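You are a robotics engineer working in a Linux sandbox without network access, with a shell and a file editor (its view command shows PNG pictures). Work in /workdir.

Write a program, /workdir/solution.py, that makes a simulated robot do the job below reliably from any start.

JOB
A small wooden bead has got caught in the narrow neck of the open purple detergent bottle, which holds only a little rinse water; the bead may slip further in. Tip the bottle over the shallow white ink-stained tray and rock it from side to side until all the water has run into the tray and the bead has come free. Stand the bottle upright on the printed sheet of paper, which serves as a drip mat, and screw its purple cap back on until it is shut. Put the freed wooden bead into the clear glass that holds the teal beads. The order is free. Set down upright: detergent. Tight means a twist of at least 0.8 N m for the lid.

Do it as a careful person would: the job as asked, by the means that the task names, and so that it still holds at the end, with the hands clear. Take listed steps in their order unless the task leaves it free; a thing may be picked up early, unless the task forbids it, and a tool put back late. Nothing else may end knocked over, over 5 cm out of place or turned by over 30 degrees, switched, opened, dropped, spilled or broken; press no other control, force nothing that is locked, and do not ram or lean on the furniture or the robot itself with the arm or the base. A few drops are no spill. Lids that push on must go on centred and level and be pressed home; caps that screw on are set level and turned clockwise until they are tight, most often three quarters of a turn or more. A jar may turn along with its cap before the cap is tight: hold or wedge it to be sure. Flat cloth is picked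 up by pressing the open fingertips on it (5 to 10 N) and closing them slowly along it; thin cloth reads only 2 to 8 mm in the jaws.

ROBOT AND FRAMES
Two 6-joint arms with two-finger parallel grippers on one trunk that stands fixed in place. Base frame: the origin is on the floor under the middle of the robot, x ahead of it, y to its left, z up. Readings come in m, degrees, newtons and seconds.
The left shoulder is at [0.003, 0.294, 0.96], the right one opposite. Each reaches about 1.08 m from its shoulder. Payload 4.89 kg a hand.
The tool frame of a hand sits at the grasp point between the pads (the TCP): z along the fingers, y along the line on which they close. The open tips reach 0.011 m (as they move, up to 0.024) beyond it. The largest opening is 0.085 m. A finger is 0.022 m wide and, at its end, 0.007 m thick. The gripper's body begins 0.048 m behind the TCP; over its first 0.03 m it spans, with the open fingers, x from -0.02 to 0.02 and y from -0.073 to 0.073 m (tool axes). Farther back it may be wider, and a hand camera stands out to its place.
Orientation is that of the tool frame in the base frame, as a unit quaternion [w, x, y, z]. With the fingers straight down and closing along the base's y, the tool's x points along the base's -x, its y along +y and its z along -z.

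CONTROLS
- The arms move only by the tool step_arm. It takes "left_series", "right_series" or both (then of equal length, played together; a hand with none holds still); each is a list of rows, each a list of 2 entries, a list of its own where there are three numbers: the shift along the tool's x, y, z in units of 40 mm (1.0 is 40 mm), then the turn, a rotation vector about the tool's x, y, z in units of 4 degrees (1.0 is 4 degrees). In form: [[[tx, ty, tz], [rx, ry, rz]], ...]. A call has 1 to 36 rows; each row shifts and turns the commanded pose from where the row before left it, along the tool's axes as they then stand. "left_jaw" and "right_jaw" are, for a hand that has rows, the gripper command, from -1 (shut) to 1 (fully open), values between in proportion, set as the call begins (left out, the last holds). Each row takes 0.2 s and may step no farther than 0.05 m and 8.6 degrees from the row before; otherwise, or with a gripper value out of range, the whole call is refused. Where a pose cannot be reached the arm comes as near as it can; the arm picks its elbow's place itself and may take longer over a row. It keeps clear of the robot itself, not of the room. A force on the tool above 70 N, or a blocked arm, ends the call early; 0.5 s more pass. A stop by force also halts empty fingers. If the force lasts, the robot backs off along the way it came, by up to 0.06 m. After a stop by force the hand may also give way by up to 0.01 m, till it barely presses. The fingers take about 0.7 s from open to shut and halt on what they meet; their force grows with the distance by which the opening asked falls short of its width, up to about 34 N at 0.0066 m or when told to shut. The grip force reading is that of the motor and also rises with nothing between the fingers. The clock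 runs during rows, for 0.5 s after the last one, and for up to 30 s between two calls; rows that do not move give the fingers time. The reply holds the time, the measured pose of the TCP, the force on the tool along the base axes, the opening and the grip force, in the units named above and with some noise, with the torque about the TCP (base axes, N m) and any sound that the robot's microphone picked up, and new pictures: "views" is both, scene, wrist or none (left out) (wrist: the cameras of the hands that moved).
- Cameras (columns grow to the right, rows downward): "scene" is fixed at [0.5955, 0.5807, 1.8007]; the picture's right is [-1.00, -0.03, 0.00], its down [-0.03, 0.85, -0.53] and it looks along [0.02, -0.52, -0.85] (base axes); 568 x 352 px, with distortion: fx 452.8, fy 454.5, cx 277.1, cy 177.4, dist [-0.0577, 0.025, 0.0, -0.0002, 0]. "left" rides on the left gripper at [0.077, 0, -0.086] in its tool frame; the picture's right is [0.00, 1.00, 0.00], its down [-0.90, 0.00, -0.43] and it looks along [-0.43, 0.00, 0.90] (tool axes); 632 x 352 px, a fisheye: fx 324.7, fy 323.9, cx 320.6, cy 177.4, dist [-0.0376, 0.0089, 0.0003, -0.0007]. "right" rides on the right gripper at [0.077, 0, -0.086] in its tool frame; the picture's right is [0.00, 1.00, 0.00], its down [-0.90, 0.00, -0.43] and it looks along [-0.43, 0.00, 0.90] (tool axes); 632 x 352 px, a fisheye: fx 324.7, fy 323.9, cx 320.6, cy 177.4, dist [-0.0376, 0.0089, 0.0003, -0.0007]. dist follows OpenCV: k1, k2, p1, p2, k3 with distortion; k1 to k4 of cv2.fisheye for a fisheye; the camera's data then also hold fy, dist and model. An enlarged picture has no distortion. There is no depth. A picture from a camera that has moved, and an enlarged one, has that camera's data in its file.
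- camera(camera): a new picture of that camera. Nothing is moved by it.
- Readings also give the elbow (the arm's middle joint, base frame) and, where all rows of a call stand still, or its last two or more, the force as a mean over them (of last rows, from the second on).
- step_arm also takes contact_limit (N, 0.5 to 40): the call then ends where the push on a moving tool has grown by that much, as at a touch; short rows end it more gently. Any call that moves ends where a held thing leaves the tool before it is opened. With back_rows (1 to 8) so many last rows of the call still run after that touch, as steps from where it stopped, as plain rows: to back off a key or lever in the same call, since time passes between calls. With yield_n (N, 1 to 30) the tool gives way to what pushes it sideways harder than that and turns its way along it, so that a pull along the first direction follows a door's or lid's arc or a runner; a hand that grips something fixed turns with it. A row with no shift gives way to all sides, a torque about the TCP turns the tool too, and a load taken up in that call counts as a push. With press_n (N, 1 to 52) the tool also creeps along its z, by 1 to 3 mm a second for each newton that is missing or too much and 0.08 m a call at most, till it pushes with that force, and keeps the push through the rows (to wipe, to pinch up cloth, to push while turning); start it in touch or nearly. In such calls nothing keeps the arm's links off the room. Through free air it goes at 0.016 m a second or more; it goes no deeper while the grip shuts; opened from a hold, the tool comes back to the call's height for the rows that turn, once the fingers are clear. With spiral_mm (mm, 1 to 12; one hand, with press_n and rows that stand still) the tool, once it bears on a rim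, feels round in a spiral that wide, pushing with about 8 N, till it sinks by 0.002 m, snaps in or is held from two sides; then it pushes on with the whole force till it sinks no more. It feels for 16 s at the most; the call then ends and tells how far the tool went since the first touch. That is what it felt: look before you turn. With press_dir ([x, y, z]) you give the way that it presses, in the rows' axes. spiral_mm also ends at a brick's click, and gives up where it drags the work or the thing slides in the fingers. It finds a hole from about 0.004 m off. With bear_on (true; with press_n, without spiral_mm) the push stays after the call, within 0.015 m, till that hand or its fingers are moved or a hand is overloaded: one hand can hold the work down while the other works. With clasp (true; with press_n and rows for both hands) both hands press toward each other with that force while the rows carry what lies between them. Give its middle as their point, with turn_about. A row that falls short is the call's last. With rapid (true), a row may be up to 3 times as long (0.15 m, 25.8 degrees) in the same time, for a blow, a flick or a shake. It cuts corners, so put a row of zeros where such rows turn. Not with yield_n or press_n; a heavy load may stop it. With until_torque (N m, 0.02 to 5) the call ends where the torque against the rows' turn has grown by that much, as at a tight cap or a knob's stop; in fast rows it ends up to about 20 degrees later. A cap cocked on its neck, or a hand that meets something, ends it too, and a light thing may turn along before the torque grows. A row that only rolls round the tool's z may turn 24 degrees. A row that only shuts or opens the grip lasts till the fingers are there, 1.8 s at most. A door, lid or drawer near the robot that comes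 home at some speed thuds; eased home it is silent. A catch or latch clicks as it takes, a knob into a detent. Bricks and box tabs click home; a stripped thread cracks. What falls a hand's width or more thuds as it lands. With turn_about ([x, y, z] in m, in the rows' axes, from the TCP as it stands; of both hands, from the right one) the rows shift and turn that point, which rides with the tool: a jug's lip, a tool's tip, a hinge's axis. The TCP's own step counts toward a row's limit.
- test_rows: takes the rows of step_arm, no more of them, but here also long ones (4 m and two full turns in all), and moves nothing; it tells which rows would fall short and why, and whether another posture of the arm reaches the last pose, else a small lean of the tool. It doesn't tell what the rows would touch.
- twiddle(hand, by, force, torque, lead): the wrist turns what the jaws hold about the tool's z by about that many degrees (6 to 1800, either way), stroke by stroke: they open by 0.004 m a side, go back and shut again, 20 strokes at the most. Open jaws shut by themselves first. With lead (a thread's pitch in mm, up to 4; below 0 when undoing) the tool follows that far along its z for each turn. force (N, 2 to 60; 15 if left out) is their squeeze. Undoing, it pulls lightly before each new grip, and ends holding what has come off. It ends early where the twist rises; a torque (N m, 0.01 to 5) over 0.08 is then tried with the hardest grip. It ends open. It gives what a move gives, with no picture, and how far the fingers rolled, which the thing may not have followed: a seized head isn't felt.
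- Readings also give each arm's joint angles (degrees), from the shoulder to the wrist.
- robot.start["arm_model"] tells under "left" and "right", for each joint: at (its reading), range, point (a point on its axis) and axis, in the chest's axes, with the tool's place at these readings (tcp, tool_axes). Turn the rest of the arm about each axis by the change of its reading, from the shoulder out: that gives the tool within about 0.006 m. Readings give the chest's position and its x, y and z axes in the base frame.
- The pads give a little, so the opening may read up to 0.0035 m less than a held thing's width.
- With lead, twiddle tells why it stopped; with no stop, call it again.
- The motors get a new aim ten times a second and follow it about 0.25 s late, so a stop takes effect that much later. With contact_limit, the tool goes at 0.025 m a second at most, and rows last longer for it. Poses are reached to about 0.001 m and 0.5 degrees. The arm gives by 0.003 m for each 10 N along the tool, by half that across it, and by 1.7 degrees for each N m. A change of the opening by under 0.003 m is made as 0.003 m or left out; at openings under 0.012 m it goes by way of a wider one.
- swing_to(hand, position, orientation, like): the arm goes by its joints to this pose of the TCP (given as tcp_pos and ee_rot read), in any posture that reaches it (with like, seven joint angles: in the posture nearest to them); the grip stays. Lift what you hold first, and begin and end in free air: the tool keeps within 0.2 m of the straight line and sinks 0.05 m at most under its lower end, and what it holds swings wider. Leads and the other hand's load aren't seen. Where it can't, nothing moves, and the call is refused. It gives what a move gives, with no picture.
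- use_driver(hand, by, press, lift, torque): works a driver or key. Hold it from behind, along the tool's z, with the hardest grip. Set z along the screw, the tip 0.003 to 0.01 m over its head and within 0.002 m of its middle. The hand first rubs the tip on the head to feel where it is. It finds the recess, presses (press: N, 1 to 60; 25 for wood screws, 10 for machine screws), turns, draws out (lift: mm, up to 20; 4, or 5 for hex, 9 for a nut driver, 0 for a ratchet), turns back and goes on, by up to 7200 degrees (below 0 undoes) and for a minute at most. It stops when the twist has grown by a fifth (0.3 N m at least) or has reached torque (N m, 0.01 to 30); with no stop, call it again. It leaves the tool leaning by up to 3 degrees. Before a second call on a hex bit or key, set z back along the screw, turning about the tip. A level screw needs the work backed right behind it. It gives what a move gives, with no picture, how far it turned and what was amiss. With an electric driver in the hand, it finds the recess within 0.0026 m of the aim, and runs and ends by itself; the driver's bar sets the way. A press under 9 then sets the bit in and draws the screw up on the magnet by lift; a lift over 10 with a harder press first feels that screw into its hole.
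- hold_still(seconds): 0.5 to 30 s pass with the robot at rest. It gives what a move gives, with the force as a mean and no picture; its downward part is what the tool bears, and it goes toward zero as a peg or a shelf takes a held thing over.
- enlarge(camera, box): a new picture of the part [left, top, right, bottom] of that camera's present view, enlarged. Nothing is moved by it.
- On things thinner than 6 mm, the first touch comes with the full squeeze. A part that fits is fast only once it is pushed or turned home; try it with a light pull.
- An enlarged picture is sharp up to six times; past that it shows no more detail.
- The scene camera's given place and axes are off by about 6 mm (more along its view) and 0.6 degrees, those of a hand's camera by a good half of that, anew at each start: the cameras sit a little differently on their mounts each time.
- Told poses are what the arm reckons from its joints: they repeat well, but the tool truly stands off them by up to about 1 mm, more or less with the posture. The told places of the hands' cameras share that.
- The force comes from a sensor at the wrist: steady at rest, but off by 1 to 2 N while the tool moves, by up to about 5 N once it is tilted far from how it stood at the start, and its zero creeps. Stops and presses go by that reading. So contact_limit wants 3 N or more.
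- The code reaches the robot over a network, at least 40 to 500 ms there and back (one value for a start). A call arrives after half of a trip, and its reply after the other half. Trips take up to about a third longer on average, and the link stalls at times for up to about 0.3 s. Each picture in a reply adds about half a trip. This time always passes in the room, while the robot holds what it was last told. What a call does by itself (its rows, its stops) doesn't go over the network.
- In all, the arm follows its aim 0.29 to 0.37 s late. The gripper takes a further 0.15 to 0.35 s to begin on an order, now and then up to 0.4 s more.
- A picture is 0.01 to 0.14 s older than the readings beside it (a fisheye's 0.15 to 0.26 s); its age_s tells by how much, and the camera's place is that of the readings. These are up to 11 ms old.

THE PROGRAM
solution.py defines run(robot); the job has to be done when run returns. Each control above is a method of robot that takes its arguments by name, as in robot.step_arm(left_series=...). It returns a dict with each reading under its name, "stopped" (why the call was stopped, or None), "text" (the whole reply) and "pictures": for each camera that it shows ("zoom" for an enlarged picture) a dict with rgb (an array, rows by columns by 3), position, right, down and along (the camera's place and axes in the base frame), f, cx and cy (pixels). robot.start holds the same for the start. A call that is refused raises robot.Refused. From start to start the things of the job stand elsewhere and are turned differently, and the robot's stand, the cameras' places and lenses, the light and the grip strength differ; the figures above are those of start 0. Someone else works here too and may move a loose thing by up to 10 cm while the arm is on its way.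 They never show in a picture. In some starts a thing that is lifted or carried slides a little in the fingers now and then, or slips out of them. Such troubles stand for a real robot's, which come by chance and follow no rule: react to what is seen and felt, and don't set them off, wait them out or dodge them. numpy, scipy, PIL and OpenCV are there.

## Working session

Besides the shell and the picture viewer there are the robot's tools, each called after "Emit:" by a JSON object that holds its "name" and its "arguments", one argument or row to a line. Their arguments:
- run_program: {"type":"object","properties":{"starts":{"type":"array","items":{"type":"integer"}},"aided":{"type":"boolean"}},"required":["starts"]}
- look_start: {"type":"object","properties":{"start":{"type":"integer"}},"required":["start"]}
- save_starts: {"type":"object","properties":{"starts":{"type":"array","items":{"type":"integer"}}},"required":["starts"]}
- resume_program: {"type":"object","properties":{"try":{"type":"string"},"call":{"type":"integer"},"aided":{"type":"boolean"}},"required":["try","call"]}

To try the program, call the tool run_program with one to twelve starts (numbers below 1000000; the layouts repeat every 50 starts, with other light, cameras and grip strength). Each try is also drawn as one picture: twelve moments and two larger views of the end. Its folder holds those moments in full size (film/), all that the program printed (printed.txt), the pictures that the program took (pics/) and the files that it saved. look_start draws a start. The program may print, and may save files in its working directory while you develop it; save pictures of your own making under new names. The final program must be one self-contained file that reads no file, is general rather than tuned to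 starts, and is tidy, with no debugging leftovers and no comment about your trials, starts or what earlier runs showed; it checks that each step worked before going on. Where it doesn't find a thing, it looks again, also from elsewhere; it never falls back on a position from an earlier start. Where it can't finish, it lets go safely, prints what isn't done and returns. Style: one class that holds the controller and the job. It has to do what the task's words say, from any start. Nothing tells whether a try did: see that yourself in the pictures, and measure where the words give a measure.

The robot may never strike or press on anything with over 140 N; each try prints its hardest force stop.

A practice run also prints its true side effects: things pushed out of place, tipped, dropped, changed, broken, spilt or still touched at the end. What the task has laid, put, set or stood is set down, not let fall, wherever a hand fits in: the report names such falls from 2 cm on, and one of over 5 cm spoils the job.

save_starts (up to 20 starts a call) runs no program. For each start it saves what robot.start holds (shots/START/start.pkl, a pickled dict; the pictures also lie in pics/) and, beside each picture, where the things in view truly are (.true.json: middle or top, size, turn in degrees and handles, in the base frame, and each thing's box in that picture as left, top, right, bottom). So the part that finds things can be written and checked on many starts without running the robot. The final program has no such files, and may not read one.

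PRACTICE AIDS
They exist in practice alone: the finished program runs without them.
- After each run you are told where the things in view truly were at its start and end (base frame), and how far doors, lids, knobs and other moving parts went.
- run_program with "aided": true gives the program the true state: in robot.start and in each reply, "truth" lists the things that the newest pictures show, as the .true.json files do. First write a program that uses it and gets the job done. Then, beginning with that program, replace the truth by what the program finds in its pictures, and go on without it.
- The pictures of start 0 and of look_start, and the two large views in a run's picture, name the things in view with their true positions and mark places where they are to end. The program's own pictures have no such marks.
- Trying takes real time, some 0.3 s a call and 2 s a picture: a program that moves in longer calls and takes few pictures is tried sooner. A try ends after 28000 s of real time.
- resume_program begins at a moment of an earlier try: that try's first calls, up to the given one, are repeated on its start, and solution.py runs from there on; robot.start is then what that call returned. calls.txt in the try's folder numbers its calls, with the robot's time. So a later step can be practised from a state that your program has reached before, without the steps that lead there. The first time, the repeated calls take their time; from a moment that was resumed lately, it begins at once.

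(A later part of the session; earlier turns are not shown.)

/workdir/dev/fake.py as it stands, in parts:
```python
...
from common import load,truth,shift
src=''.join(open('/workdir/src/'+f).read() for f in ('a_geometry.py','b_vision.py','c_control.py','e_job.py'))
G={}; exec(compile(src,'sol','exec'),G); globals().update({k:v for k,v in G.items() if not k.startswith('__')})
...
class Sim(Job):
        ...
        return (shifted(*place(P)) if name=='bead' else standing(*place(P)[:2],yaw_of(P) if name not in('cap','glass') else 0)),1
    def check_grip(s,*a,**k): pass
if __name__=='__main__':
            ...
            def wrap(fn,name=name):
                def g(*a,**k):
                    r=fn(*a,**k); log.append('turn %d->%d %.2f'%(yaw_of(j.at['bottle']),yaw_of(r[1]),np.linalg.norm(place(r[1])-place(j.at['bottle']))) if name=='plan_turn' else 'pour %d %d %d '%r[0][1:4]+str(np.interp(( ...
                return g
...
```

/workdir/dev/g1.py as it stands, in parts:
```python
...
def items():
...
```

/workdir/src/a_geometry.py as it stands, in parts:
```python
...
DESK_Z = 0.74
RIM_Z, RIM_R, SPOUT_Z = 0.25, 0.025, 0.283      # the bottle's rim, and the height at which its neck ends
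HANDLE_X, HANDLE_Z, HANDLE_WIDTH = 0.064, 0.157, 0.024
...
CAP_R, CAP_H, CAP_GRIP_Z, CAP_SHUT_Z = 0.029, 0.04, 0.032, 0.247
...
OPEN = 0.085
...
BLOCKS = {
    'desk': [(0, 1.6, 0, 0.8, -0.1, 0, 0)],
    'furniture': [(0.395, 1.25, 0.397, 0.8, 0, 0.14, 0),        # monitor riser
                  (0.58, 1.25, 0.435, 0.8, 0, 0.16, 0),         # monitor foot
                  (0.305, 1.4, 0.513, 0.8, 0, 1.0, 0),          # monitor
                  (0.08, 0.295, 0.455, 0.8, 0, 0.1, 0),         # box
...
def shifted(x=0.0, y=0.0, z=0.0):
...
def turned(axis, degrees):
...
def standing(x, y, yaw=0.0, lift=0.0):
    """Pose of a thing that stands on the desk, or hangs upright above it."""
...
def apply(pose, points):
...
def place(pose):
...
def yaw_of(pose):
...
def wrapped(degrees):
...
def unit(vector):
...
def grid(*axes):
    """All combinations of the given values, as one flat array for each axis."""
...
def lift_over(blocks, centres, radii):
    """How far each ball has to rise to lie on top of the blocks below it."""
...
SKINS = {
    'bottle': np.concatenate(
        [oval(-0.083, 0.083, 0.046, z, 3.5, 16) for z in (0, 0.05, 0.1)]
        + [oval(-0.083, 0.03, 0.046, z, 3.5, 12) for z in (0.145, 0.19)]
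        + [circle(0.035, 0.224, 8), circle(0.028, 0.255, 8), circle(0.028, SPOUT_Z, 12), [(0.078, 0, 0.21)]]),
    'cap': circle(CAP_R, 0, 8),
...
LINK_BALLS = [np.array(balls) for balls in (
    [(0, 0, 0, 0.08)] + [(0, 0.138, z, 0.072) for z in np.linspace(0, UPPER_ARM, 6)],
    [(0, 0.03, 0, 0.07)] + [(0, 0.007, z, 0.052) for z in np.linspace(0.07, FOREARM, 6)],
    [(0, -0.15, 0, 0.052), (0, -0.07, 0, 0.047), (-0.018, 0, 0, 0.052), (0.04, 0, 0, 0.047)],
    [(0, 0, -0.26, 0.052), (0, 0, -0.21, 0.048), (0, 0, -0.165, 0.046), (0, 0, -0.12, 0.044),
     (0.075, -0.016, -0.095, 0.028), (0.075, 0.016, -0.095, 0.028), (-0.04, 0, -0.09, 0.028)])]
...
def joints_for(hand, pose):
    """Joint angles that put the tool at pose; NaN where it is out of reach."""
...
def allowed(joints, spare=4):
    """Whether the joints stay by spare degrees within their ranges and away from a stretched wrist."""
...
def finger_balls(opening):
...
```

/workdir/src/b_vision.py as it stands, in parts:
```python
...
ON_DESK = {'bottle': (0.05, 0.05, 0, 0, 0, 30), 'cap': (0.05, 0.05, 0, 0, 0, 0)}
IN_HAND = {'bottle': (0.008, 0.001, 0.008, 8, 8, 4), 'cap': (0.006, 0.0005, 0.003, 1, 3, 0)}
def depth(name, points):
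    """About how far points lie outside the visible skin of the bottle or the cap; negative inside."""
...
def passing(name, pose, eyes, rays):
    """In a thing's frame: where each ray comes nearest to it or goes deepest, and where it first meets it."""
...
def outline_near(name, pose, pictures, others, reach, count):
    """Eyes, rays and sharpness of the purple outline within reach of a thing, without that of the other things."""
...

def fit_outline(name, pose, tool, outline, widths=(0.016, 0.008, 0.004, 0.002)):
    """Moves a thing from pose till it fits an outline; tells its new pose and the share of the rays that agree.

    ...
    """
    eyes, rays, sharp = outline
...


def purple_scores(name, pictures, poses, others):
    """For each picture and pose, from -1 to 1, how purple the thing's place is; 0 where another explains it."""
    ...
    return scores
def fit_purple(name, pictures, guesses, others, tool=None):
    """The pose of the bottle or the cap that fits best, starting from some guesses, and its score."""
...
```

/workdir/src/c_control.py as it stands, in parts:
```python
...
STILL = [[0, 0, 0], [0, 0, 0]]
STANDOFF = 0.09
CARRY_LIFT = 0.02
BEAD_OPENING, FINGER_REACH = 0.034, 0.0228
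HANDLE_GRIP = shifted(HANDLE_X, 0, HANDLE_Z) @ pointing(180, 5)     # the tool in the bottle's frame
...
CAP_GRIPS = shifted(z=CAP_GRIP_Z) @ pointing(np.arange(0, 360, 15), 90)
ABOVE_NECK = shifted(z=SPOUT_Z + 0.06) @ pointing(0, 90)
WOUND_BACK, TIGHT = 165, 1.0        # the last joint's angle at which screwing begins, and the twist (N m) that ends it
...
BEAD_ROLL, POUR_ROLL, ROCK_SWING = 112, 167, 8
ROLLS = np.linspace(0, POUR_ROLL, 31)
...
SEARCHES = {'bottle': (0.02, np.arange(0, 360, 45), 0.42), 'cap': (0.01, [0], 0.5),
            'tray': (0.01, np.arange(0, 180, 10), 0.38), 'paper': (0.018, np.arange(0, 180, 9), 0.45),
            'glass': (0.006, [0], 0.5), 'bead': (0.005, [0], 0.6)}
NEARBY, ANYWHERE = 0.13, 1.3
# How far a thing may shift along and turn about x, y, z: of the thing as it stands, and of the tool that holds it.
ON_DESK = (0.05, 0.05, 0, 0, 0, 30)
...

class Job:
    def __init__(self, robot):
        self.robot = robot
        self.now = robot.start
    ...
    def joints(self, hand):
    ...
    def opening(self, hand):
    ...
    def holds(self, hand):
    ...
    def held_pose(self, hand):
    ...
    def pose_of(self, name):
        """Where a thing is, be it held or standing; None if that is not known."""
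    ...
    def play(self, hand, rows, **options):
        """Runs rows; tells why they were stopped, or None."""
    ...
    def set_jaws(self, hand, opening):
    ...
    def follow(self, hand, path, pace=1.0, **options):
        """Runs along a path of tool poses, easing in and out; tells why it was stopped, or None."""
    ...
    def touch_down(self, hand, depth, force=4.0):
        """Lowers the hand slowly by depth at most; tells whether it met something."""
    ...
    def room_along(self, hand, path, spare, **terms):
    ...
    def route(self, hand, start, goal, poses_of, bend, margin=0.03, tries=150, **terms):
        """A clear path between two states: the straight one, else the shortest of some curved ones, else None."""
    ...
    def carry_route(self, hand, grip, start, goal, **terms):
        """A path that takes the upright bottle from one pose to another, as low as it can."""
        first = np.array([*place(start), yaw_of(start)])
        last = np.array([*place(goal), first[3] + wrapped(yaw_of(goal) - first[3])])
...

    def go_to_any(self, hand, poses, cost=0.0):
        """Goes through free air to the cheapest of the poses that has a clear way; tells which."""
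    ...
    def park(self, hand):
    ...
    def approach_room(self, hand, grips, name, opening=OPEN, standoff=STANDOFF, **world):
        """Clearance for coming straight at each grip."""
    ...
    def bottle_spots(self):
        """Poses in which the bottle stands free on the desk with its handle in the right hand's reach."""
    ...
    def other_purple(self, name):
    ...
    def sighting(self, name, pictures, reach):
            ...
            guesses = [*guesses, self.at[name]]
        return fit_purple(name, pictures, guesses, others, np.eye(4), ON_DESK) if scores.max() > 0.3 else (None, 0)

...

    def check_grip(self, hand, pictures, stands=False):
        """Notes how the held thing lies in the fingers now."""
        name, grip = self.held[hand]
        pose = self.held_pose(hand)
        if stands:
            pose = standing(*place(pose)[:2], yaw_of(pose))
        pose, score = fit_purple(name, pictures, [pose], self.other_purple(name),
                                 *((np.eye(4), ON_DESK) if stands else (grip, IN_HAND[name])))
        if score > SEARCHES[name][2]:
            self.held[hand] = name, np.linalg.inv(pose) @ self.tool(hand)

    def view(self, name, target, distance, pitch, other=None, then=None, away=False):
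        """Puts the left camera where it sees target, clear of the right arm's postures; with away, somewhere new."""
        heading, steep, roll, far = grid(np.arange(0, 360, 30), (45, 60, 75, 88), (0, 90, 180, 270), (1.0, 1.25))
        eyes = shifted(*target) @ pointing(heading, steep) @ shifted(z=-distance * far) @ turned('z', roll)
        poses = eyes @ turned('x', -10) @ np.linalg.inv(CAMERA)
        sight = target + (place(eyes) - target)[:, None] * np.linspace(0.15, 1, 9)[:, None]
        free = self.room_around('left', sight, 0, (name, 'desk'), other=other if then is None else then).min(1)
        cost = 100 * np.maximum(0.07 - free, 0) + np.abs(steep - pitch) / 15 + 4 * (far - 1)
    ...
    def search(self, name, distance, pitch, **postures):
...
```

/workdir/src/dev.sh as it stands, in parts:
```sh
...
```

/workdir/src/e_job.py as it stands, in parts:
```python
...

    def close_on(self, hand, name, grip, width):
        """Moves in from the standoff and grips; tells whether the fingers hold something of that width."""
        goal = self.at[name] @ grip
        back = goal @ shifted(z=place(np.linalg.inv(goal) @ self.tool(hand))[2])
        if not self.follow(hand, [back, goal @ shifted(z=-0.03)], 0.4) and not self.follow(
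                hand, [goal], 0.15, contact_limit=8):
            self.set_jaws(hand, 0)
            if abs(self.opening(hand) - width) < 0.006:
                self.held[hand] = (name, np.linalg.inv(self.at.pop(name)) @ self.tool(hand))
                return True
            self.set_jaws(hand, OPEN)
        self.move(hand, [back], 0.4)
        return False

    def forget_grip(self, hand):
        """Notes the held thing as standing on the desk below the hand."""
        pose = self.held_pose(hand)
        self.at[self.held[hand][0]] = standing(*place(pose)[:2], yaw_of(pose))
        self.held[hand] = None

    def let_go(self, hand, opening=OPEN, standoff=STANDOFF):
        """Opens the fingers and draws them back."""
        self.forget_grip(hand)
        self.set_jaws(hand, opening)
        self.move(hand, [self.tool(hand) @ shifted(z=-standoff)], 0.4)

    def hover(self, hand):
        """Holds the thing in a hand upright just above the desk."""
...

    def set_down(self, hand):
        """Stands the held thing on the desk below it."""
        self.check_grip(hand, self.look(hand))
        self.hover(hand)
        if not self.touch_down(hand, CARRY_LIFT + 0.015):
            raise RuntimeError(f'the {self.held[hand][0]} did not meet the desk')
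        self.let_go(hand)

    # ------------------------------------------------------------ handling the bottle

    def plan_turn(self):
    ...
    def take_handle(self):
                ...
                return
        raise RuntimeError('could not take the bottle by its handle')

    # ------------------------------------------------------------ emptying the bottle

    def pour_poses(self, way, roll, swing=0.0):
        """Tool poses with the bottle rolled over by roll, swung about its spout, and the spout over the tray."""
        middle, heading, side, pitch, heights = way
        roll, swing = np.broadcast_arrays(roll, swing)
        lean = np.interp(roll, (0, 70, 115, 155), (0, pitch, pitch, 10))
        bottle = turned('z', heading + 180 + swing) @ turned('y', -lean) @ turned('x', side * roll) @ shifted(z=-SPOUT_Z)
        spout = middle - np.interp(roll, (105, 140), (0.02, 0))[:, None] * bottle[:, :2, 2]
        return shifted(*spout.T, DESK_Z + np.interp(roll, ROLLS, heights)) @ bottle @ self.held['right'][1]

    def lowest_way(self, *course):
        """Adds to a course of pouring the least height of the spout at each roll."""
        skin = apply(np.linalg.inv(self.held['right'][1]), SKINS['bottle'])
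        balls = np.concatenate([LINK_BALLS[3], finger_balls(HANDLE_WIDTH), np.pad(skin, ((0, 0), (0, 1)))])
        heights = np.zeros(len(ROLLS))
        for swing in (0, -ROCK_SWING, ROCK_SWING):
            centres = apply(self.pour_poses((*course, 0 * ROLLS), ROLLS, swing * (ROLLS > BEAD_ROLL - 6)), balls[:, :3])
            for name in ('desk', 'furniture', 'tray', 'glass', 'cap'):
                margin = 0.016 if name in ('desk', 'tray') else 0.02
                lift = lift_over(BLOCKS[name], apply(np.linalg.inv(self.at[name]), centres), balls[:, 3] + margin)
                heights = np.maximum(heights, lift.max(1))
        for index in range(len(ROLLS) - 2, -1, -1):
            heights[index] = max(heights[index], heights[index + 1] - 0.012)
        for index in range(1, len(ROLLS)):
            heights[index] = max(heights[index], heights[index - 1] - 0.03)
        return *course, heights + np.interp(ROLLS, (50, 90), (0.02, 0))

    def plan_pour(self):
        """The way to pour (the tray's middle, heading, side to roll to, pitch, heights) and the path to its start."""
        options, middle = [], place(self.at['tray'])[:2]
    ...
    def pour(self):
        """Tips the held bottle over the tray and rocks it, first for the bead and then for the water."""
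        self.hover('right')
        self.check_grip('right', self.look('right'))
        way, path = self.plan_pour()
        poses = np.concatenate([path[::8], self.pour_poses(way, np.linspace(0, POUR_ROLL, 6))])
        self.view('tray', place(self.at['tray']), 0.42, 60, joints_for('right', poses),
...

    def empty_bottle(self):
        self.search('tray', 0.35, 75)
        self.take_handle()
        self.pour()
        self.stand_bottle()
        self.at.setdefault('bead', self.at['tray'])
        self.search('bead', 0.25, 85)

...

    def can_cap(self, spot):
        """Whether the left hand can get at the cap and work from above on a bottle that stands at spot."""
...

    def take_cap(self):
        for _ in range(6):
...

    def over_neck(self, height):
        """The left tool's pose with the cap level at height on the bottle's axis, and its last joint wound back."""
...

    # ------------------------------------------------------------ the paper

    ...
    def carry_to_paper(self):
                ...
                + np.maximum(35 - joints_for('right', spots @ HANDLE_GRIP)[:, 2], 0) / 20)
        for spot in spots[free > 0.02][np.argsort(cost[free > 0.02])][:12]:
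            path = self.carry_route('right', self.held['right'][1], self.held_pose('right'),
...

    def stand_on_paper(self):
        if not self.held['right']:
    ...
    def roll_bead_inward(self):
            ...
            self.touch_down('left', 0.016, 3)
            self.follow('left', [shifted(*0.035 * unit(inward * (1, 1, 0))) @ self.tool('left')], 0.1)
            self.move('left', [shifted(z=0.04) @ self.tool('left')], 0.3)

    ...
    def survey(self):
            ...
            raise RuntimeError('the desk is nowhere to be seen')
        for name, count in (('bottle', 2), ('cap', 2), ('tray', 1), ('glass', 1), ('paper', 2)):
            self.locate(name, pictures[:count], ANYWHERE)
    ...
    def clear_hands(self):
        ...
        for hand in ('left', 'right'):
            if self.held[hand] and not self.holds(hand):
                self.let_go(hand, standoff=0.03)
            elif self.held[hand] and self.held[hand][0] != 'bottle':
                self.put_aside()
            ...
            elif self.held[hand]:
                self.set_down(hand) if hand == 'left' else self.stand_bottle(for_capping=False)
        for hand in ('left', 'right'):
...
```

View /workdir/view/a.png

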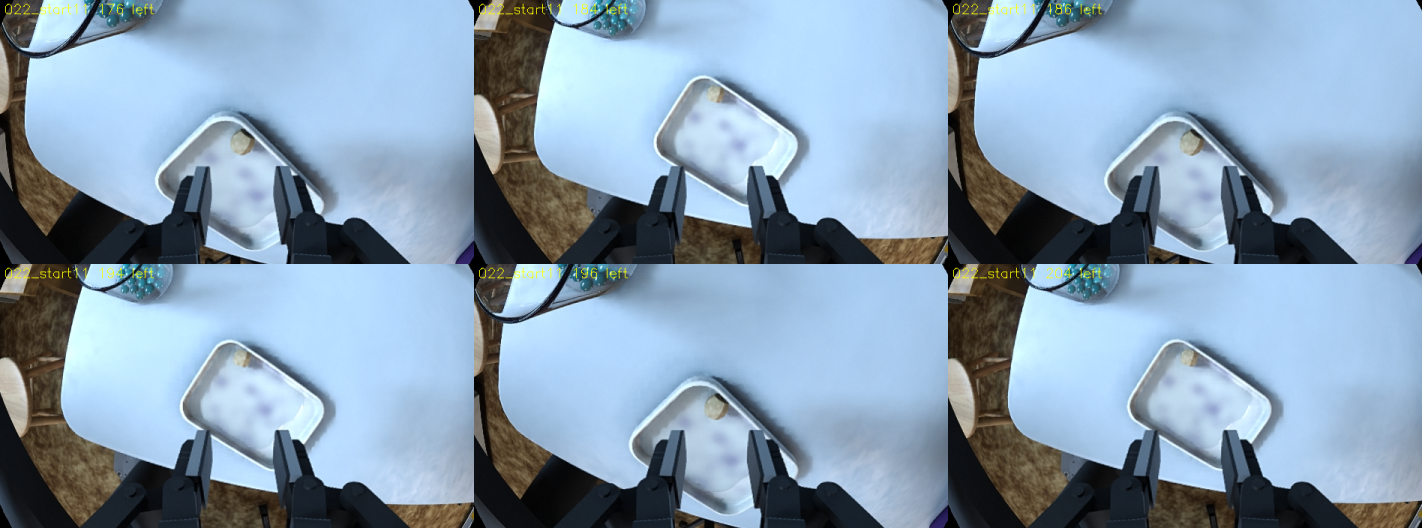

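```bash
cd /workdir/src && python3 - <<'E'
def edit(p,pairs):
    s=open(p).read()
    for a,b in pairs:
        if isinstance(a,tuple):
            i=s.index(a[0]); j=s.index(a[1],i); s=s[:i]+b+s[j:]
        else:
            assert s.count(a)==1,(s.count(a),a); s=s.replace(a,b)
    open(p,'w').write(s)
open('/workdir/dev/ed.py','w').write('''def edit(p,pairs):
    p='/workdir/src/'+p; s=open(p).read()
    for a,b in pairs:
        if isinstance(a,tuple):
            assert s.count(a[0])==1,(s.count(a[0]),a[0])
            i=s.index(a[0]); j=s.index(a[1],i+1); s=s[:i]+b+s[j:]
        else:
            assert s.count(a)==1,(s.count(a),a); s=s.replace(a,b)
    open(p,'w').write(s)
''')
edit('b_vision.py',[
(("def fit_outline(","def purple_scores("),'''def misses(name, pose, outline):
    """Where and by how much the rays of an outline pass a thing (below 0: go through it), and which of them count.

    A ray that borders on something dark, on the label or on the mouth only has to hit the thing; the others graze it.
    """
    eyes, rays, sharp = outline
    points, first = passing(name, pose, eyes, rays)
    mouth = (np.hypot(*first.T[:2]) < 0.0235) & (first[:, 2] > 0.24)
    label = (np.abs(first - (0, 0, 0.046)) < (0.072, 1, 0.042)).all(1) & (name == 'bottle')
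    miss = depth(name, points)
    return points, miss, (sharp & ~mouth & ~label) | (miss > 0)


def fit_outline(name, pose, tool, outline, widths=(0.016, 0.008, 0.004, 0.002)):
    """Moves a thing on the desk, or in the tool, till it fits an outline; tells its pose and the share that agrees."""
    pivot = np.linalg.inv(pose) @ (standing(*place(pose)[:2]) if tool is None else tool)
    freedom = (ON_DESK if tool is None else IN_HAND)[name]
    freedom, moved = np.concatenate([freedom[:3], np.radians(freedom[3:])]) + 1e-6, np.zeros(6)
    for width in np.repeat(widths, 3):
        points, miss, counts = misses(name, pose, outline)
        slope = depth(name, points[:, None] + 0.002 * np.eye(3)) - depth(name, points[:, None] - 0.002 * np.eye(3))
        along = outline[1] @ pose[:3, :3]
        normal = unit(slope - along * (slope * along).sum(1, keepdims=True) + 1e-9) @ pivot[:3, :3]
        change = np.concatenate([normal, np.cross(apply(np.linalg.inv(pivot), points), normal)], 1)
        weighted = change.T * counts / (1 + (miss / width) ** 2) ** 2 / (4 * width) ** 2
        step = np.linalg.solve(weighted @ change + np.diag(freedom ** -2), weighted @ miss - moved / freedom ** 2)
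        move = shifted(*step[:3])
        move[:3, :3] = Rotation.from_rotvec(step[3:]).as_matrix()
        pose, moved = pose @ pivot @ move @ np.linalg.inv(pivot), moved + step
    return pose, (np.abs(miss[counts]) < 0.003).sum() / max(counts.sum(), 30)


def likeliest(name, pictures, guesses, others):
    """The few among many guesses at a thing's pose that lie nearest to the outline in the pictures."""
    outline = outline_near(name, guesses[0], pictures, others, 0.1, 50)
    distances = [(np.minimum(np.abs(miss[counts]), 0.012).sum() + 0.012) / (counts.sum() + 1)
                 for _, miss, counts in (misses(name, guess, outline) for guess in guesses)]
    return guesses[np.argsort(distances)[:4]]


'''),
])
edit('c_control.py',[
("'paper': (0.018, np.arange(0, 180, 9), 0.45)","'paper': (0.018, np.arange(0, 360, 9), 0.4)"),
(("# How far a thing may shift along","\n\nclass Job"),""),
("CARRY_LIFT = 0.02\n","CARRY_LIFT = 0.02\n"),
(("        first = np.array([*place(start), yaw_of(start)])","    def go_to_any"),'''        first = np.array([*place(start), *Rotation.from_matrix(start[:3, :3]).as_euler('ZYX', degrees=True)])
        last = np.array([*place(goal), first[3] + wrapped(yaw_of(goal) - first[3]), 0, 0])
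        return self.route(
            hand, first, last,
            lambda s: shifted(*s.T[:3]) @ turned('z', s.T[3]) @ turned('y', s.T[4]) @ turned('x', s.T[5]) @ grip,
            lambda: self.random.uniform((-0.2, -0.2, 0, -40, 0, 0), (0.1, 0.2, 0.25, 40, 0, 0)),
            margin=0.02, tries=80, held=('bottle', grip), **terms)

'''),
('"""A path that takes the upright bottle from one pose to another, as low as it can."""','"""A path that takes the bottle from one pose to another, upright one, as low as it can."""'),
("guesses, others, np.eye(4), ON_DESK) if","guesses, others) if"),
(("    def check_grip(","    def view("),'''    def check_grip(self, hand, pictures, stands=False):
        """Notes how the held thing lies in the fingers now; tells whether the pictures show that."""
        name, grip = self.held[hand]
        pose, tool, others = self.held_pose(hand), self.tool(hand), self.other_purple(name)
        if stands:
            pose, score = fit_purple(name, pictures, [standing(*place(pose)[:2], yaw_of(pose))], others)
        else:
            pose, score = fit_purple(name, pictures, [pose], others, tool)
        if score < 0.55 and hand == 'right':
            x, z, pitch, twist = grid((0, -0.015, 0.015, -0.03, 0.03), (0, -0.012), (0, -12, 12), (0, -15, 15, -30, 30, -45, 45))
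            slid = tool @ shifted(x, 0, z) @ turned('y', pitch) @ turned('x', twist) @ np.linalg.inv(grip)
            pose, score = max((pose, score), fit_purple(name, pictures, likeliest(name, pictures, slid, others), others, tool),
                              key=lambda fit: fit[1])
        if score > SEARCHES[name][2]:
            self.held[hand] = name, np.linalg.inv(pose) @ tool
        return score > SEARCHES[name][2]

'''),
])
edit('e_job.py',[
(("    def close_on(","    def hover("),'''    def close_on(self, hand, name, grip, width):
        """Moves in from the standoff and grips; tells whether the fingers hold something of that width."""
        pose = self.pose_of(name)
        goal = pose @ grip
        back = goal @ shifted(z=place(np.linalg.inv(goal) @ self.tool(hand))[2])
        if not self.follow(hand, [back, goal @ shifted(z=-0.03)], 0.4) and not self.follow(
                hand, [goal], 0.15, contact_limit=8):
            self.set_jaws(hand, 0)
            if abs(self.opening(hand) - width) < 0.006:
                self.held[hand] = name, np.linalg.inv(pose) @ self.tool(hand)
                self.at.pop(name, None)
                return True
            self.set_jaws(hand, OPEN)
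        self.move(hand, [back], 0.4)
        return False

    def let_go(self, hand, opening=OPEN, standoff=STANDOFF):
        """Opens the fingers and draws them back."""
        name, pose = self.held[hand][0], self.held_pose(hand)
        self.held[hand] = None
        if name != 'cap' or not self.capped:
            self.at[name] = standing(*place(pose)[:2], yaw_of(pose))
        self.set_jaws(hand, opening)
        self.move(hand, [self.tool(hand) @ shifted(z=-standoff)], 0.4)

'''),
(("    def set_down(","    # ------------------------------------------------------------ handling the bottle"),'''    def set_down(self, hand):
        """Stands the bottle on the desk below the hand."""
        if hand == 'right':
            self.check_grip(hand, self.look(hand))
        self.hover(hand)
        if not self.touch_down(hand, CARRY_LIFT + 0.015):
            raise RuntimeError('the bottle did not meet the desk')
        self.let_go(hand)

'''),
("""        raise RuntimeError('could not take the bottle by its handle')
""","""        raise RuntimeError('could not take the bottle by its handle')

    def lift_bottle(self):
        self.hover('right')
        self.check_grip('right', self.look('right'))

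    def carry_to_any(self, spots):
        \"\"\"The right hand carries the bottle to the first spot that it has a way to; tells whether there was one.\"\"\"
        for spot in spots:
            path = self.carry_route('right', self.held['right'][1], self.held_pose('right'),
                                    shifted(z=CARRY_LIFT) @ spot, other=())
            if path is not None:
                if self.room('right', path[::4], spare=0).min() < min(0.02, self.room('right', path[::4], spare=0, other=()).min()):
                    self.view('desk', place(spot), 0.5, 55, joints_for('right', path[::6]))
                self.move('right', path, 0.5)
                return True
        return False

    def stand_bottle(self, *needs):
        \"\"\"The right hand stands the bottle on a free spot of the desk that meets as many of the needs as it can.\"\"\"
        spots, room = self.bottle_spots()
        cost = (2 * np.linalg.norm(place(spots) - place(self.held_pose('right')), axis=1) + 40 * np.maximum(0.05 - room, 0)
                + np.abs(joints_for('right', spots @ HANDLE_GRIP)[:, 4] + 90) / 100)
        if self.can_cap in needs:
            cost += np.maximum(45 - np.nan_to_num(joints_for('left', spots @ ABOVE_NECK)[:, 2]), 0) / 20
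        for count in range(len(needs), -1, -1):
            if self.carry_to_any(spot for spot in spots[np.argsort(cost)] if all(need(spot) for need in needs[count - 1::-1][:count])):
                self.set_down('right')
                self.park('right')
                return
        raise RuntimeError('no free place to stand the bottle')
"""),
(("    def pour_poses(","    def empty_bottle("),'''    def tipped(self, course, roll, swing, height):
        """Tool poses with the bottle rolled over by roll and swung about its spout, which is at height over the tray.

        course is the tray's middle, the hand's heading, the side that it rolls to, and how far it points down.
        """
        middle, heading, side, pitch = course
        roll, swing = np.broadcast_arrays(roll, swing)
        lean = np.interp(roll, (0, 70, 115, 155), (0, pitch, pitch, 10))
        bottle = turned('z', heading + 180 + swing) @ turned('y', -lean) @ turned('x', side * roll) @ shifted(z=-SPOUT_Z)
        spout = middle - np.interp(roll, (105, 140), (0.02, 0))[:, None] * bottle[:, :2, 2]
        return shifted(*spout.T, DESK_Z + height) @ bottle @ self.held['right'][1]

    def spout_heights(self, course):
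        """For each of the rolls, the least height of the spout that keeps the hand and the bottle off the things."""
        skin = apply(np.linalg.inv(self.held['right'][1]), SKINS['bottle'])
        balls = np.concatenate([LINK_BALLS[3], finger_balls(HANDLE_WIDTH), np.pad(skin, ((0, 0), (0, 1)))])
        heights = np.zeros(len(ROLLS))
        for swing in (0, -ROCK_SWING, ROCK_SWING):
            centres = apply(self.tipped(course, ROLLS, swing * (ROLLS > BEAD_ROLL - 6), 0), balls[:, :3])
            for name in ('desk', 'furniture', 'tray', 'glass', 'cap'):
                margin = 0.016 if name in ('desk', 'tray') else 0.02
                lift = lift_over(BLOCKS[name], apply(np.linalg.inv(self.at[name]), centres), balls[:, 3] + margin)
                heights = np.maximum(heights, lift.max(1))
        for index in range(len(ROLLS) - 2, -1, -1):
            heights[index] = max(heights[index], heights[index + 1] - 0.012)
        for index in range(1, len(ROLLS)):
            heights[index] = max(heights[index], heights[index - 1] - 0.03)
        return heights + np.interp(ROLLS, (50, 90), (0.02, 0))

    def pour_poses(self, course, roll, swing=0.0):
        return self.tipped(course, roll, swing, np.interp(roll, ROLLS, self.spout_heights(course)))

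    def plan_pour(self):
        """The course that pours from lowest over the tray, and the path to its start."""
        options, middle, grip = [], place(self.at['tray'])[:2], self.held['right'][1]
        for heading, side, pitch in zip(*grid(np.arange(-30, 120, 10), (-1, 1), (3, 12, 25, 40))):
            course = middle, heading, side, pitch
            if not allowed(joints_for('right', self.tipped(course, ROLLS[15:], 0, 0.08))).all():
                continue
            rocked = self.pour_poses(course, *grid((BEAD_ROLL, POUR_ROLL - 10), (-ROCK_SWING, ROCK_SWING)))
            room = min(self.room_along('right', self.pour_poses(course, ROLLS), 8, other=()).min(),
                       self.room('right', rocked, other=()).min())
            if room > 0.012:
                lengthwise = abs(np.sin(np.radians(heading - yaw_of(self.at['tray']))))
                height = np.interp((103, 103, 135, 150), ROLLS, self.spout_heights(course)).mean()
                options.append((height - 0.008 * lengthwise, len(options), course))
        for _, _, course in sorted(options)[:12]:
            start = self.pour_poses(course, [0.0])[0] @ np.linalg.inv(grip)
            path = self.carry_route('right', grip, self.held_pose('right'), start, other=())
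            if path is not None:
                return course, path
        raise RuntimeError('no room to tip the bottle over the tray')

    def tip(self, course, roll, pace):
        """Rolls the bottle on from where it is."""
        rolls = np.linspace(0, POUR_ROLL, 168)
        alike = (self.tipped(course, rolls, 0, 0)[:, :3, :3] * self.tool('right')[:3, :3]).sum((1, 2))
        self.move('right', self.pour_poses(course, np.linspace(rolls[alike.argmax()], roll, 24)), pace)

    def check_aim(self, course, grip):
        """Makes sure that the tray is still in its place, and that the bottle has not slid far from the planned grip."""
        pictures = self.look('left', 'right')
        self.has_moved('tray', pictures[:1])
        seen = self.check_grip('right', pictures[1:])
        slide = apply(np.linalg.inv(self.held['right'][1]), SKINS['bottle']) - apply(np.linalg.inv(grip), SKINS['bottle'])
        if not seen or np.linalg.norm(slide, axis=1).mean() > 0.03:
            raise RuntimeError('the bottle has slid in the fingers')
        if np.linalg.norm(place(self.at['tray'])[:2] - course[0]) > 0.015:
            raise RuntimeError('the tray has been moved')

    def pour(self):
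        """Tips the held bottle over the tray and rocks it, first for the bead and then for the water."""
        grip, (course, path) = self.held['right'][1], self.plan_pour()
        poses = np.concatenate([path[::8], self.pour_poses(course, np.linspace(0, POUR_ROLL, 6))])
        self.view('tray', place(self.at['tray']), 0.42, 60, joints_for('right', poses),
                  joints_for('right', self.pour_poses(course, (70, BEAD_ROLL))))
        self.check_aim(course, grip)
        self.move('right', path, 0.5)
        wave, swell = np.sin(np.linspace(0, 4 * np.pi, 49)), np.sin(np.linspace(0, 2 * np.pi, 49)) ** 2
        try:
            for roll, pace in ((70, 0.6), (90, 0.4), (BEAD_ROLL, 0.2), (126, 0.2), (145, 0.2), (POUR_ROLL, 0.2)):
                self.check_aim(course, grip)
                self.tip(course, roll, pace)
                if roll == BEAD_ROLL:
                    self.move('right', self.pour_poses(course, BEAD_ROLL, ROCK_SWING * wave), 0.5)
            self.move('right', self.pour_poses(course, POUR_ROLL - 25 * swell, ROCK_SWING * wave), 0.7)
        finally:
            if self.holds('right'):
                self.tip(course, 0, 0.8)
                self.check_grip('right', self.look('right'))

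'''),
("""        self.take_handle()
        self.pour()
        self.stand_bottle()
""","""        self.take_handle()
        self.lift_bottle()
        self.pour()
        self.stand_bottle(self.can_fetch_cap, self.can_cap)
"""),
(("    def can_cap(","    def take_cap("),'''    def can_fetch_cap(self, spot):
        """Whether, with the bottle at spot, the left hand can get at the cap and the right one at the handle."""
        world = {'things': {'bottle': spot}, 'other': ()}
        return (self.approach_room('right', (spot @ HANDLE_GRIP)[None], 'bottle', **world) > 0.018
                and (self.approach_room('left', self.at['cap'] @ CAP_GRIPS, 'cap', **world) > 0.02).sum() >= 4)

    def can_cap(self, spot):
        """Whether the left hand can work from above on a bottle that the right hand holds at spot."""
        world = {'things': {'bottle': spot}, 'other': joints_for('right', spot @ HANDLE_GRIP)[None]}
        return (allowed(world['other']) and joints_for('left', spot @ ABOVE_NECK)[2] > 22 and np.sort(
            self.room('left', spot @ shifted(z=RIM_Z) @ CAP_GRIPS, ('bottle', 'cap'), OPEN, (), **world))[2] > 0.012)

    def make_sure(self, *needs):
        """Stands the bottle elsewhere unless its place meets the first of the needs."""
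        if not needs[0](self.at['bottle']):
            self.take_handle()
            self.lift_bottle()
            self.stand_bottle(*needs)

'''),
(("    def over_neck(","    # ------------------------------------------------------------ the paper"),'''    def wound_back(self, height, grip):
        """The left tool's pose with the cap level at height on the bottle's axis, and its last joint wound back."""
        cap = standing(*place(self.held_pose('right') @ shifted(z=RIM_Z))[:2], 0, height)
        return cap @ turned('z', WOUND_BACK - joints_for('left', cap @ grip)[5]) @ grip

    def cap_height(self):
        return place(self.held_pose('left'))[2] - DESK_Z

    def lift_cap_off(self):
        self.move('left', [shifted(z=SPOUT_Z + 0.025 - self.cap_height()) @ self.tool('left')], 0.3, contact_limit=15)
        self.capped = False

    def seat_cap(self):
        """Sets the cap on the neck, down to the thread."""
        self.go_to_any('left', self.wound_back(SPOUT_Z + 0.025, self.held['left'][1])[None])
        for _ in range(4):
            pictures = self.look('left', 'right')
            self.check_grip('left', pictures[:1])
            self.check_grip('right', pictures, stands=True)
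            self.move('left', [self.wound_back(SPOUT_Z + above, self.held['left'][1]) for above in (0.025, 0.008)], 0.2)
            self.touch_down('left', 0.05)
            if self.cap_height() > RIM_Z + 0.008:
                self.play('left', [STILL] * 10, press_n=8, spiral_mm=7)
            if abs(self.cap_height() - RIM_Z) < 0.008 and self.holds('left'):
                self.capped = True
                return
            self.lift_cap_off()
        raise RuntimeError('the cap did not go on the neck')

    def regrip_cap(self):
        """Takes hold of the cap on the neck."""
        grip = np.linalg.inv(self.pose_of('cap')) @ self.wound_back(CAP_SHUT_Z, CAP_GRIPS[0])
        self.set_jaws('left', OPEN)
        self.go_to_any('left', (self.pose_of('cap') @ grip @ shifted(z=-0.06))[None])
        if not self.close_on('left', 'cap', grip, 2 * CAP_R):
            self.capped = False
            raise RuntimeError('the cap is not on the neck')

    def turn_cap(self):
        """Turns the cap clockwise as far as the wrist goes; tells whether it has become tight."""
        self.play('left', [STILL] * 2)
        idle, axis = self.now['left_moment'][2], place(np.linalg.inv(self.held['left'][1])).tolist()
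        self.play('left', [[[0, 0, 0], [0, 0, 2.5]]] * int((self.joints('left')[5] + WOUND_BACK) / 10),
                  press_n=8, until_torque=0.3, turn_about=axis)
        while self.now['left_moment'][2] - idle < TIGHT and self.joints('left')[5] > -WOUND_BACK and self.holds('left'):
            self.play('left', [[[0, 0, 0], [0, 0, 0.75]], STILL], turn_about=axis)
        return self.now['left_moment'][2] - idle >= TIGHT

    def cap_bottle(self):
        fresh = not self.capped
        if fresh:
            self.search('cap', 0.3, 80)
            self.make_sure(self.can_fetch_cap, self.can_cap)
            self.take_cap()
        self.make_sure(self.can_cap)
        self.take_handle()
        if fresh:
            self.seat_cap()
        for stroke in range(3):
            if not self.held['left']:
                self.regrip_cap()
            tight, turn = self.turn_cap(), WOUND_BACK - self.joints('left')[5]
            if tight and fresh and stroke == 0 and turn < 150:
                self.move('left', self.held_pose('left') @ turned('z', np.linspace(0, turn, 24)) @ self.held['left'][1])
                self.lift_cap_off()
                raise RuntimeError('the cap was cocked on the neck')
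            self.let_go('left', standoff=0.06)
            if tight:
                return
        raise RuntimeError('the cap did not get tight')

'''),
(("        for spot in spots[free > 0.02]","    def stand_on_paper"),'''        if not self.carry_to_any(spots[free > 0.02][np.argsort(cost[free > 0.02])][:12]):
            raise RuntimeError('no way to the paper')

'''),
("""        self.hover('right')
        self.check_grip('right', self.look('right'))
        self.carry_to_paper()
""","""        self.lift_bottle()
        self.carry_to_paper()
"""),
("""            self.follow('left', [shifted(*0.035 * unit(inward * (1, 1, 0))) @ self.tool('left')], 0.1)
""","""            pressed = shifted(z=-0.001) @ self.tool('left')
            self.follow('left', [pressed, shifted(*0.03 * unit(inward * (1, 1, 0))) @ pressed], 0.1)
"""),
(""", ('glass', 1), ('paper', 2)):""",""", ('glass', 1)):"""),
("""            if self.held[hand] and not self.holds(hand):
                self.let_go(hand, standoff=0.03)
""","""            if self.held[hand] and (not self.holds(hand) or self.held[hand][0] == 'cap' and self.capped):
                self.let_go(hand, standoff=0.06)
"""),
("self.stand_bottle(for_capping=False)","self.stand_bottle()"),
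])
E
cat > z_dev.py <<'E'


# ---- development only: logs estimates against the truth (aided runs) and keeps pictures
class Dev(Job):
    NAMES = {'laundry detergent': 'bottle', 'mixing tray': 'tray', 'paper sheet': 'paper', 'wooden bead': 'bead',
             'bead jar': 'glass', 'lid': 'cap'}
    count = 0

    def __init__(self, robot):
        super().__init__(robot)
        self.true, self.seen, self.log, self.lines, self.trace = {}, {}, [], [], []

    def say(self, *a):
        self.lines.append(' '.join(map(str, (f'[{self.count} {self.now["t"]:.0f}s]', *a))))

    def call(self, control, **arguments):
        import inspect
        self.count += 1
        reply = super().call(control, **arguments)
        where = '/'.join(f.function for f in inspect.stack(0)[1:9][::-1] if f.function not in ('run', 'call', 'play', 'follow', 'move') and hasattr(Job, f.function))
        self.trace.append({'count': self.count, 'where': where, 'args': {k: v for k, v in arguments.items() if 'series' not in k}, 'now': {k: v for k, v in reply.items() if k != 'pictures'}})
        extra = [l[:130] for l in reply.get('text', '').split('\n') if l and not l.startswith(('left_', 'right_', 'chest', 't:', 'taken', 'left joints', 'right joints', 'stops so far', 'the left tool went', 'the right tool went')) and 'of its own' not in l and 'grew by the' not in l and 'as much as was asked' not in l]
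        if extra:
            self.say('TEXT', where[-40:], extra)
        for thing in reply.get('truth') or []:
            name = self.NAMES.get(thing['name'])
            if name:
                self.true[name] = thing
            if name in (None, 'bead') and not (name and self.held['left'] and self.held['left'][0] == 'bead'):
                continue
            hand = ([k for k, h in self.held.items() if h and h[0] == name] + [None])[0]
            p = place(np.linalg.inv(self.tool(hand)) @ shifted(*thing['centre'])) if hand else np.array(thing['centre'])
            old = self.seen.get(name)
            if not old or old[0] != hand or np.linalg.norm(p - old[1]) > 0.005:
                if old and old[0] == hand and not (name == 'cap' and self.capped) and abs(self.now['left_moment'][2]) < 0.3:
                    self.say('MOVED', name, hand, ((p - old[1]) * 1000).round(), 'tilt', thing.get('tilt'), where[-40:])
                self.seen[name] = (hand, p)
        return reply

    def look(self, *hands):
        pictures = super().look(*hands)
        self.log.append({'count': self.count, 'true': dict(self.true), 'at': dict(self.at), 'held': dict(self.held), 'capped': self.capped, 'mounts': dict(self.mounts),
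                         'shots': {h: {k: p[k] for k in ('rgb', 'position', 'right', 'down', 'along', 'f', 'fy', 'cx', 'cy', 'dist', 'model')} for h, p in zip(hands, pictures)},
                         'now': {k: v for k, v in self.now.items() if k not in ('pictures', 'truth')}})
        return pictures

    def error(self, name, pose):
        if name not in self.true or pose is None:
            return None
        middle = place(pose @ shifted(z={'bottle': 0.1415, 'cap': 0.02}.get(name, 0)))
        d = (middle - self.true[name]['centre']) * 1000
        if name in ('tray', 'glass', 'paper'):
            d[2] = 0
        return d

    def sighting(self, name, pictures, reach):
        pose, score = super().sighting(name, pictures, reach)
        d = self.error(name, pose)
        off = None if d is None else np.linalg.norm(d)
        turn = wrapped(yaw_of(pose) - self.true[name]['yaw']) if name == 'bottle' and d is not None else 0
        self.log[-1].setdefault('sightings', []).append((name, reach, score, d, turn, pose))
        if reach > 0.001 and score > SEARCHES[name][2] and off is not None and (off > {'paper': 15, 'bead': 5}.get(name, 9) or abs(turn) > 6):
            self.say('OFF', name, d.round(), round(turn), round(score, 2))
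        return pose, score

    def locate(self, name, pictures, reach=NEARBY):
        found = super().locate(name, pictures, reach)
        if not found:
            self.say('MISS', name, round(self.log[-1]['sightings'][-1][2], 2))
        return found

    def has_moved(self, name, pictures):
        old = self.at[name]
        moved = super().has_moved(name, pictures)
        if moved:
            self.say('has_moved', name, ((place(self.at[name]) - place(old)) * 1000).round())
        return moved

    def check_grip(self, hand, pictures, stands=False):
        seen = super().check_grip(hand, pictures, stands)
        name = self.held[hand][0]
        d = self.error(name, self.held_pose(hand))
        self.log[-1].setdefault('grips', []).append((hand, name, d, self.held[hand][1]))
        if not seen or (d is not None and np.linalg.norm(d) > 7):
            self.say('GRIP', hand, name, '' if seen else 'kept', None if d is None else d.round())
        return seen

    def turn_cap(self):
        done = super().turn_cap()
        self.say('tight', done, round(self.joints('left')[5]), self.now['left_moment'][2], round(self.cap_height(), 4), 'spirals', sum('spiral_mm' in t['args'] for t in self.trace))
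        return done

    def roll_bead_inward(self):
        self.say('roll bead', place(np.linalg.inv(self.at['tray']) @ self.at['bead']).round(3))
        super().roll_bead_inward()

    def clear_hands(self):
        self.say('clear_hands')
        super().clear_hands()

    def run(self):
        import pickle
        try:
            super().run()
        finally:
            pickle.dump(self.log, open('looks.pkl', 'wb'))
            pickle.dump(self.trace, open('trace.pkl', 'wb'))
            open('dev.txt', 'w').write('\n'.join(self.lines) + '\n')


def run(robot):
    Dev(robot).run()
E
cd ../dev && sed -i 's/def check_grip(s,\*a,\*\*k): pass/def check_grip(s,*a,**k): return True/; s/+str(np.interp((103,135,160),ROLLS,r\[0\]\[4\]).round(3))/+str(np.interp((103,135,160),ROLLS,j.spout_heights(r[0])).round(3))/' fake.py && (python3 fake.py 0 20 > /tmp/a.txt & python3 fake.py 20 40 > /tmp/b.txt; wait; cat /tmp/a.txt /tmp/b.txt | cut -c1-150)
```

```text
0 ok cpu 3.8 simt 329 calls 97 pics 50 ['turn 33->-165 0.26', 'pour 60 -1 12 [0.059 0.051 0.043]']
1 ok cpu 4.0 simt 297 calls 94 pics 50 ['turn 161->-149 0.01', 'pour 10 1 3 [0.061 0.052 0.043]']
2 ok cpu 3.2 simt 329 calls 98 pics 50 ['turn -42->-165 0.03', 'pour 70 -1 12 [0.059 0.051 0.043]']
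3 ok cpu 3.0 simt 334 calls 98 pics 50 ['turn -26->-135 0.01', 'pour 70 -1 40 [0.074 0.053 0.043]']
4 ok cpu 3.1 simt 310 calls 96 pics 50 ['turn 152->-165 0.03', 'pour 40 -1 12 [0.059 0.051 0.043]']
5 ok cpu 2.6 simt 284 calls 83 pics 48 ['pour 50 -1 12 [0.059 0.051 0.043]']
6 ok cpu 3.8 simt 305 calls 95 pics 50 ['turn 143->-165 0.06', 'pour 60 -1 12 [0.059 0.051 0.043]']
7 ok cpu 3.1 simt 304 calls 94 pics 50 ['turn 45->180 0.06', 'pour 70 -1 12 [0.127 0.058 0.043]']
8 ok cpu 3.0 simt 282 calls 82 pics 48 ['pour 60 -1 12 [0.069 0.051 0.043]']
9 ok cpu 4.1 simt 308 calls 95 pics 50 ['turn 172->-165 0.02', 'pour 10 1 12 [0.059 0.051 0.043]']
10 ok cpu 4.2 simt 323 calls 96 pics 50 ['turn -108->-135 0.06', 'pour 20 1 12 [0.077 0.051 0.043]']
11 ok cpu 4.0 simt 327 calls 98 pics 50 ['turn 121->-165 0.03', 'pour 10 1 12 [0.059 0.051 0.043]']
12 ok cpu 3.3 simt 303 calls 94 pics 50 ['turn 74->-165 0.01', 'pour 70 -1 25 [0.101 0.053 0.043]']
13 ok cpu 3.6 simt 339 calls 100 pics 50 ['turn 33->-135 0.36', 'pour 0 1 12 [0.06  0.051 0.043]']
14 ok cpu 3.3 simt 296 calls 94 pics 50 ['turn 153->-165 0.00', 'pour 40 1 12 [0.059 0.051 0.043]']
15 ok cpu 3.8 simt 326 calls 98 pics 50 ['turn 49->180 0.02', 'pour 30 1 12 [0.059 0.051 0.043]']
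16 ok cpu 3.3 simt 318 calls 99 pics 50 ['turn 110->-165 0.08', 'pour 20 1 25 [0.063 0.053 0.043]']
17 ok cpu 2.3 simt 287 calls 83 pics 48 ['pour 20 1 3 [0.059 0.052 0.043]']
18 ok cpu 2.9 simt 278 calls 84 pics 48 ['pour 20 1 3 [0.08  0.052 0.043]']
19 ok cpu 4.2 simt 324 calls 97 pics 50 ['turn 26->-90 0.51', 'pour 30 1 12 [0.059 0.051 0.043]']
20 ok cpu 4.0 simt 320 calls 96 pics 50 ['turn 87->-165 0.08', 'pour 70 -1 12 [0.059 0.051 0.043]']
21 ok cpu 3.2 simt 326 calls 97 pics 50 ['turn -97->-165 0.04', 'pour 0 1 12 [0.059 0.055 0.081]']
22 ok cpu 3.0 simt 285 calls 84 pics 48 ['pour 70 -1 12 [0.059 0.051 0.043]']
23 ok cpu 4.3 simt 291 calls 93 pics 50 ['turn 49->-165 0.34', 'pour 20 1 12 [0.059 0.051 0.043]']
24 ok cpu 3.5 simt 318 calls 98 pics 50 ['turn -58->-149 0.09', 'pour 0 1 12 [0.06  0.051 0.043]']
25 ok cpu 4.2 simt 329 calls 98 pics 50 ['turn 26->-165 0.22', 'pour 90 -1 12 [0.059 0.051 0.043]']
26 ok cpu 4.1 simt 317 calls 97 pics 50 ['turn -14->-149 0.01', 'pour 20 1 12 [0.059 0.051 0.047]']
27 ok cpu 4.1 simt 311 calls 95 pics 50 ['turn -72->-149 0.06', 'pour 60 -1 25 [0.077 0.076 0.079]']
28 ok cpu 3.9 simt 276 calls 82 pics 48 ['pour 80 -1 12 [0.059 0.051 0.043]']
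29 ok cpu 3.8 simt 322 calls 96 pics 50 ['turn -55->-149 0.10', 'pour 60 -1 12 [0.083 0.051 0.043]']
30 ok cpu 4.2 simt 307 calls 96 pics 50 ['turn 149->-165 0.02', 'pour 80 -1 40 [0.074 0.053 0.043]']
31 ok cpu 4.1 simt 326 calls 98 pics 50 ['turn -92->-149 0.05', 'pour 10 1 3 [0.063 0.052 0.043]']
32 ok cpu 3.1 simt 316 calls 97 pics 50 ['turn -90->-135 0.08', 'pour 60 -1 12 [0.059 0.051 0.043]']
33 ok cpu 3.1 simt 322 calls 97 pics 50 ['turn 17->-120 0.27', 'pour 50 -1 12 [0.059 0.051 0.043]']
34 ok cpu 2.9 simt 269 calls 82 pics 48 ['pour 40 -1 3 [0.061 0.052 0.043]']
35 ok cpu 3.2 simt 297 calls 93 pics 50 ['turn -58->-135 0.03', 'pour 20 1 12 [0.059 0.058 0.063]']
36 ok cpu 4.1 simt 287 calls 84 pics 48 ['pour 60 -1 12 [0.059 0.051 0.043]']
37 ok cpu 3.7 simt 322 calls 97 pics 50 ['turn 23->-120 0.15', 'pour 80 -1 25 [0.101 0.054 0.043]']
38 ok cpu 3.9 simt 307 calls 96 pics 50 ['turn 158->-165 0.02', 'pour 0 1 3 [0.085 0.052 0.043]']
39 ok cpu 4.0 simt 331 calls 98 pics 50 ['turn 26->-149 0.30', 'pour 10 1 3 [0.059 0.053 0.083]']
```

```bash
cd /workdir/src && sed -i 's/needs\[count - 1::-1\]\[:count\]/reversed(needs[:count])/' e_job.py && sh dev.sh && python3 -c "import ast;ast.parse(open('/workdir/solution.py').read())" && cat > ../dev/rep.sh <<'E'
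#!/bin/sh
# sh rep.sh 023 [lines]
for r in /workdir/runs/$1_*; do echo "== $(basename $r) $(tail -1 $r/calls.txt | cut -d' ' -f1-2)"; grep -v "clear_hands$" $r/dev.txt | grep -v "out of reach" | head -${2:-8} | cut -c1-150; done
E
```

```text
(no output)
```

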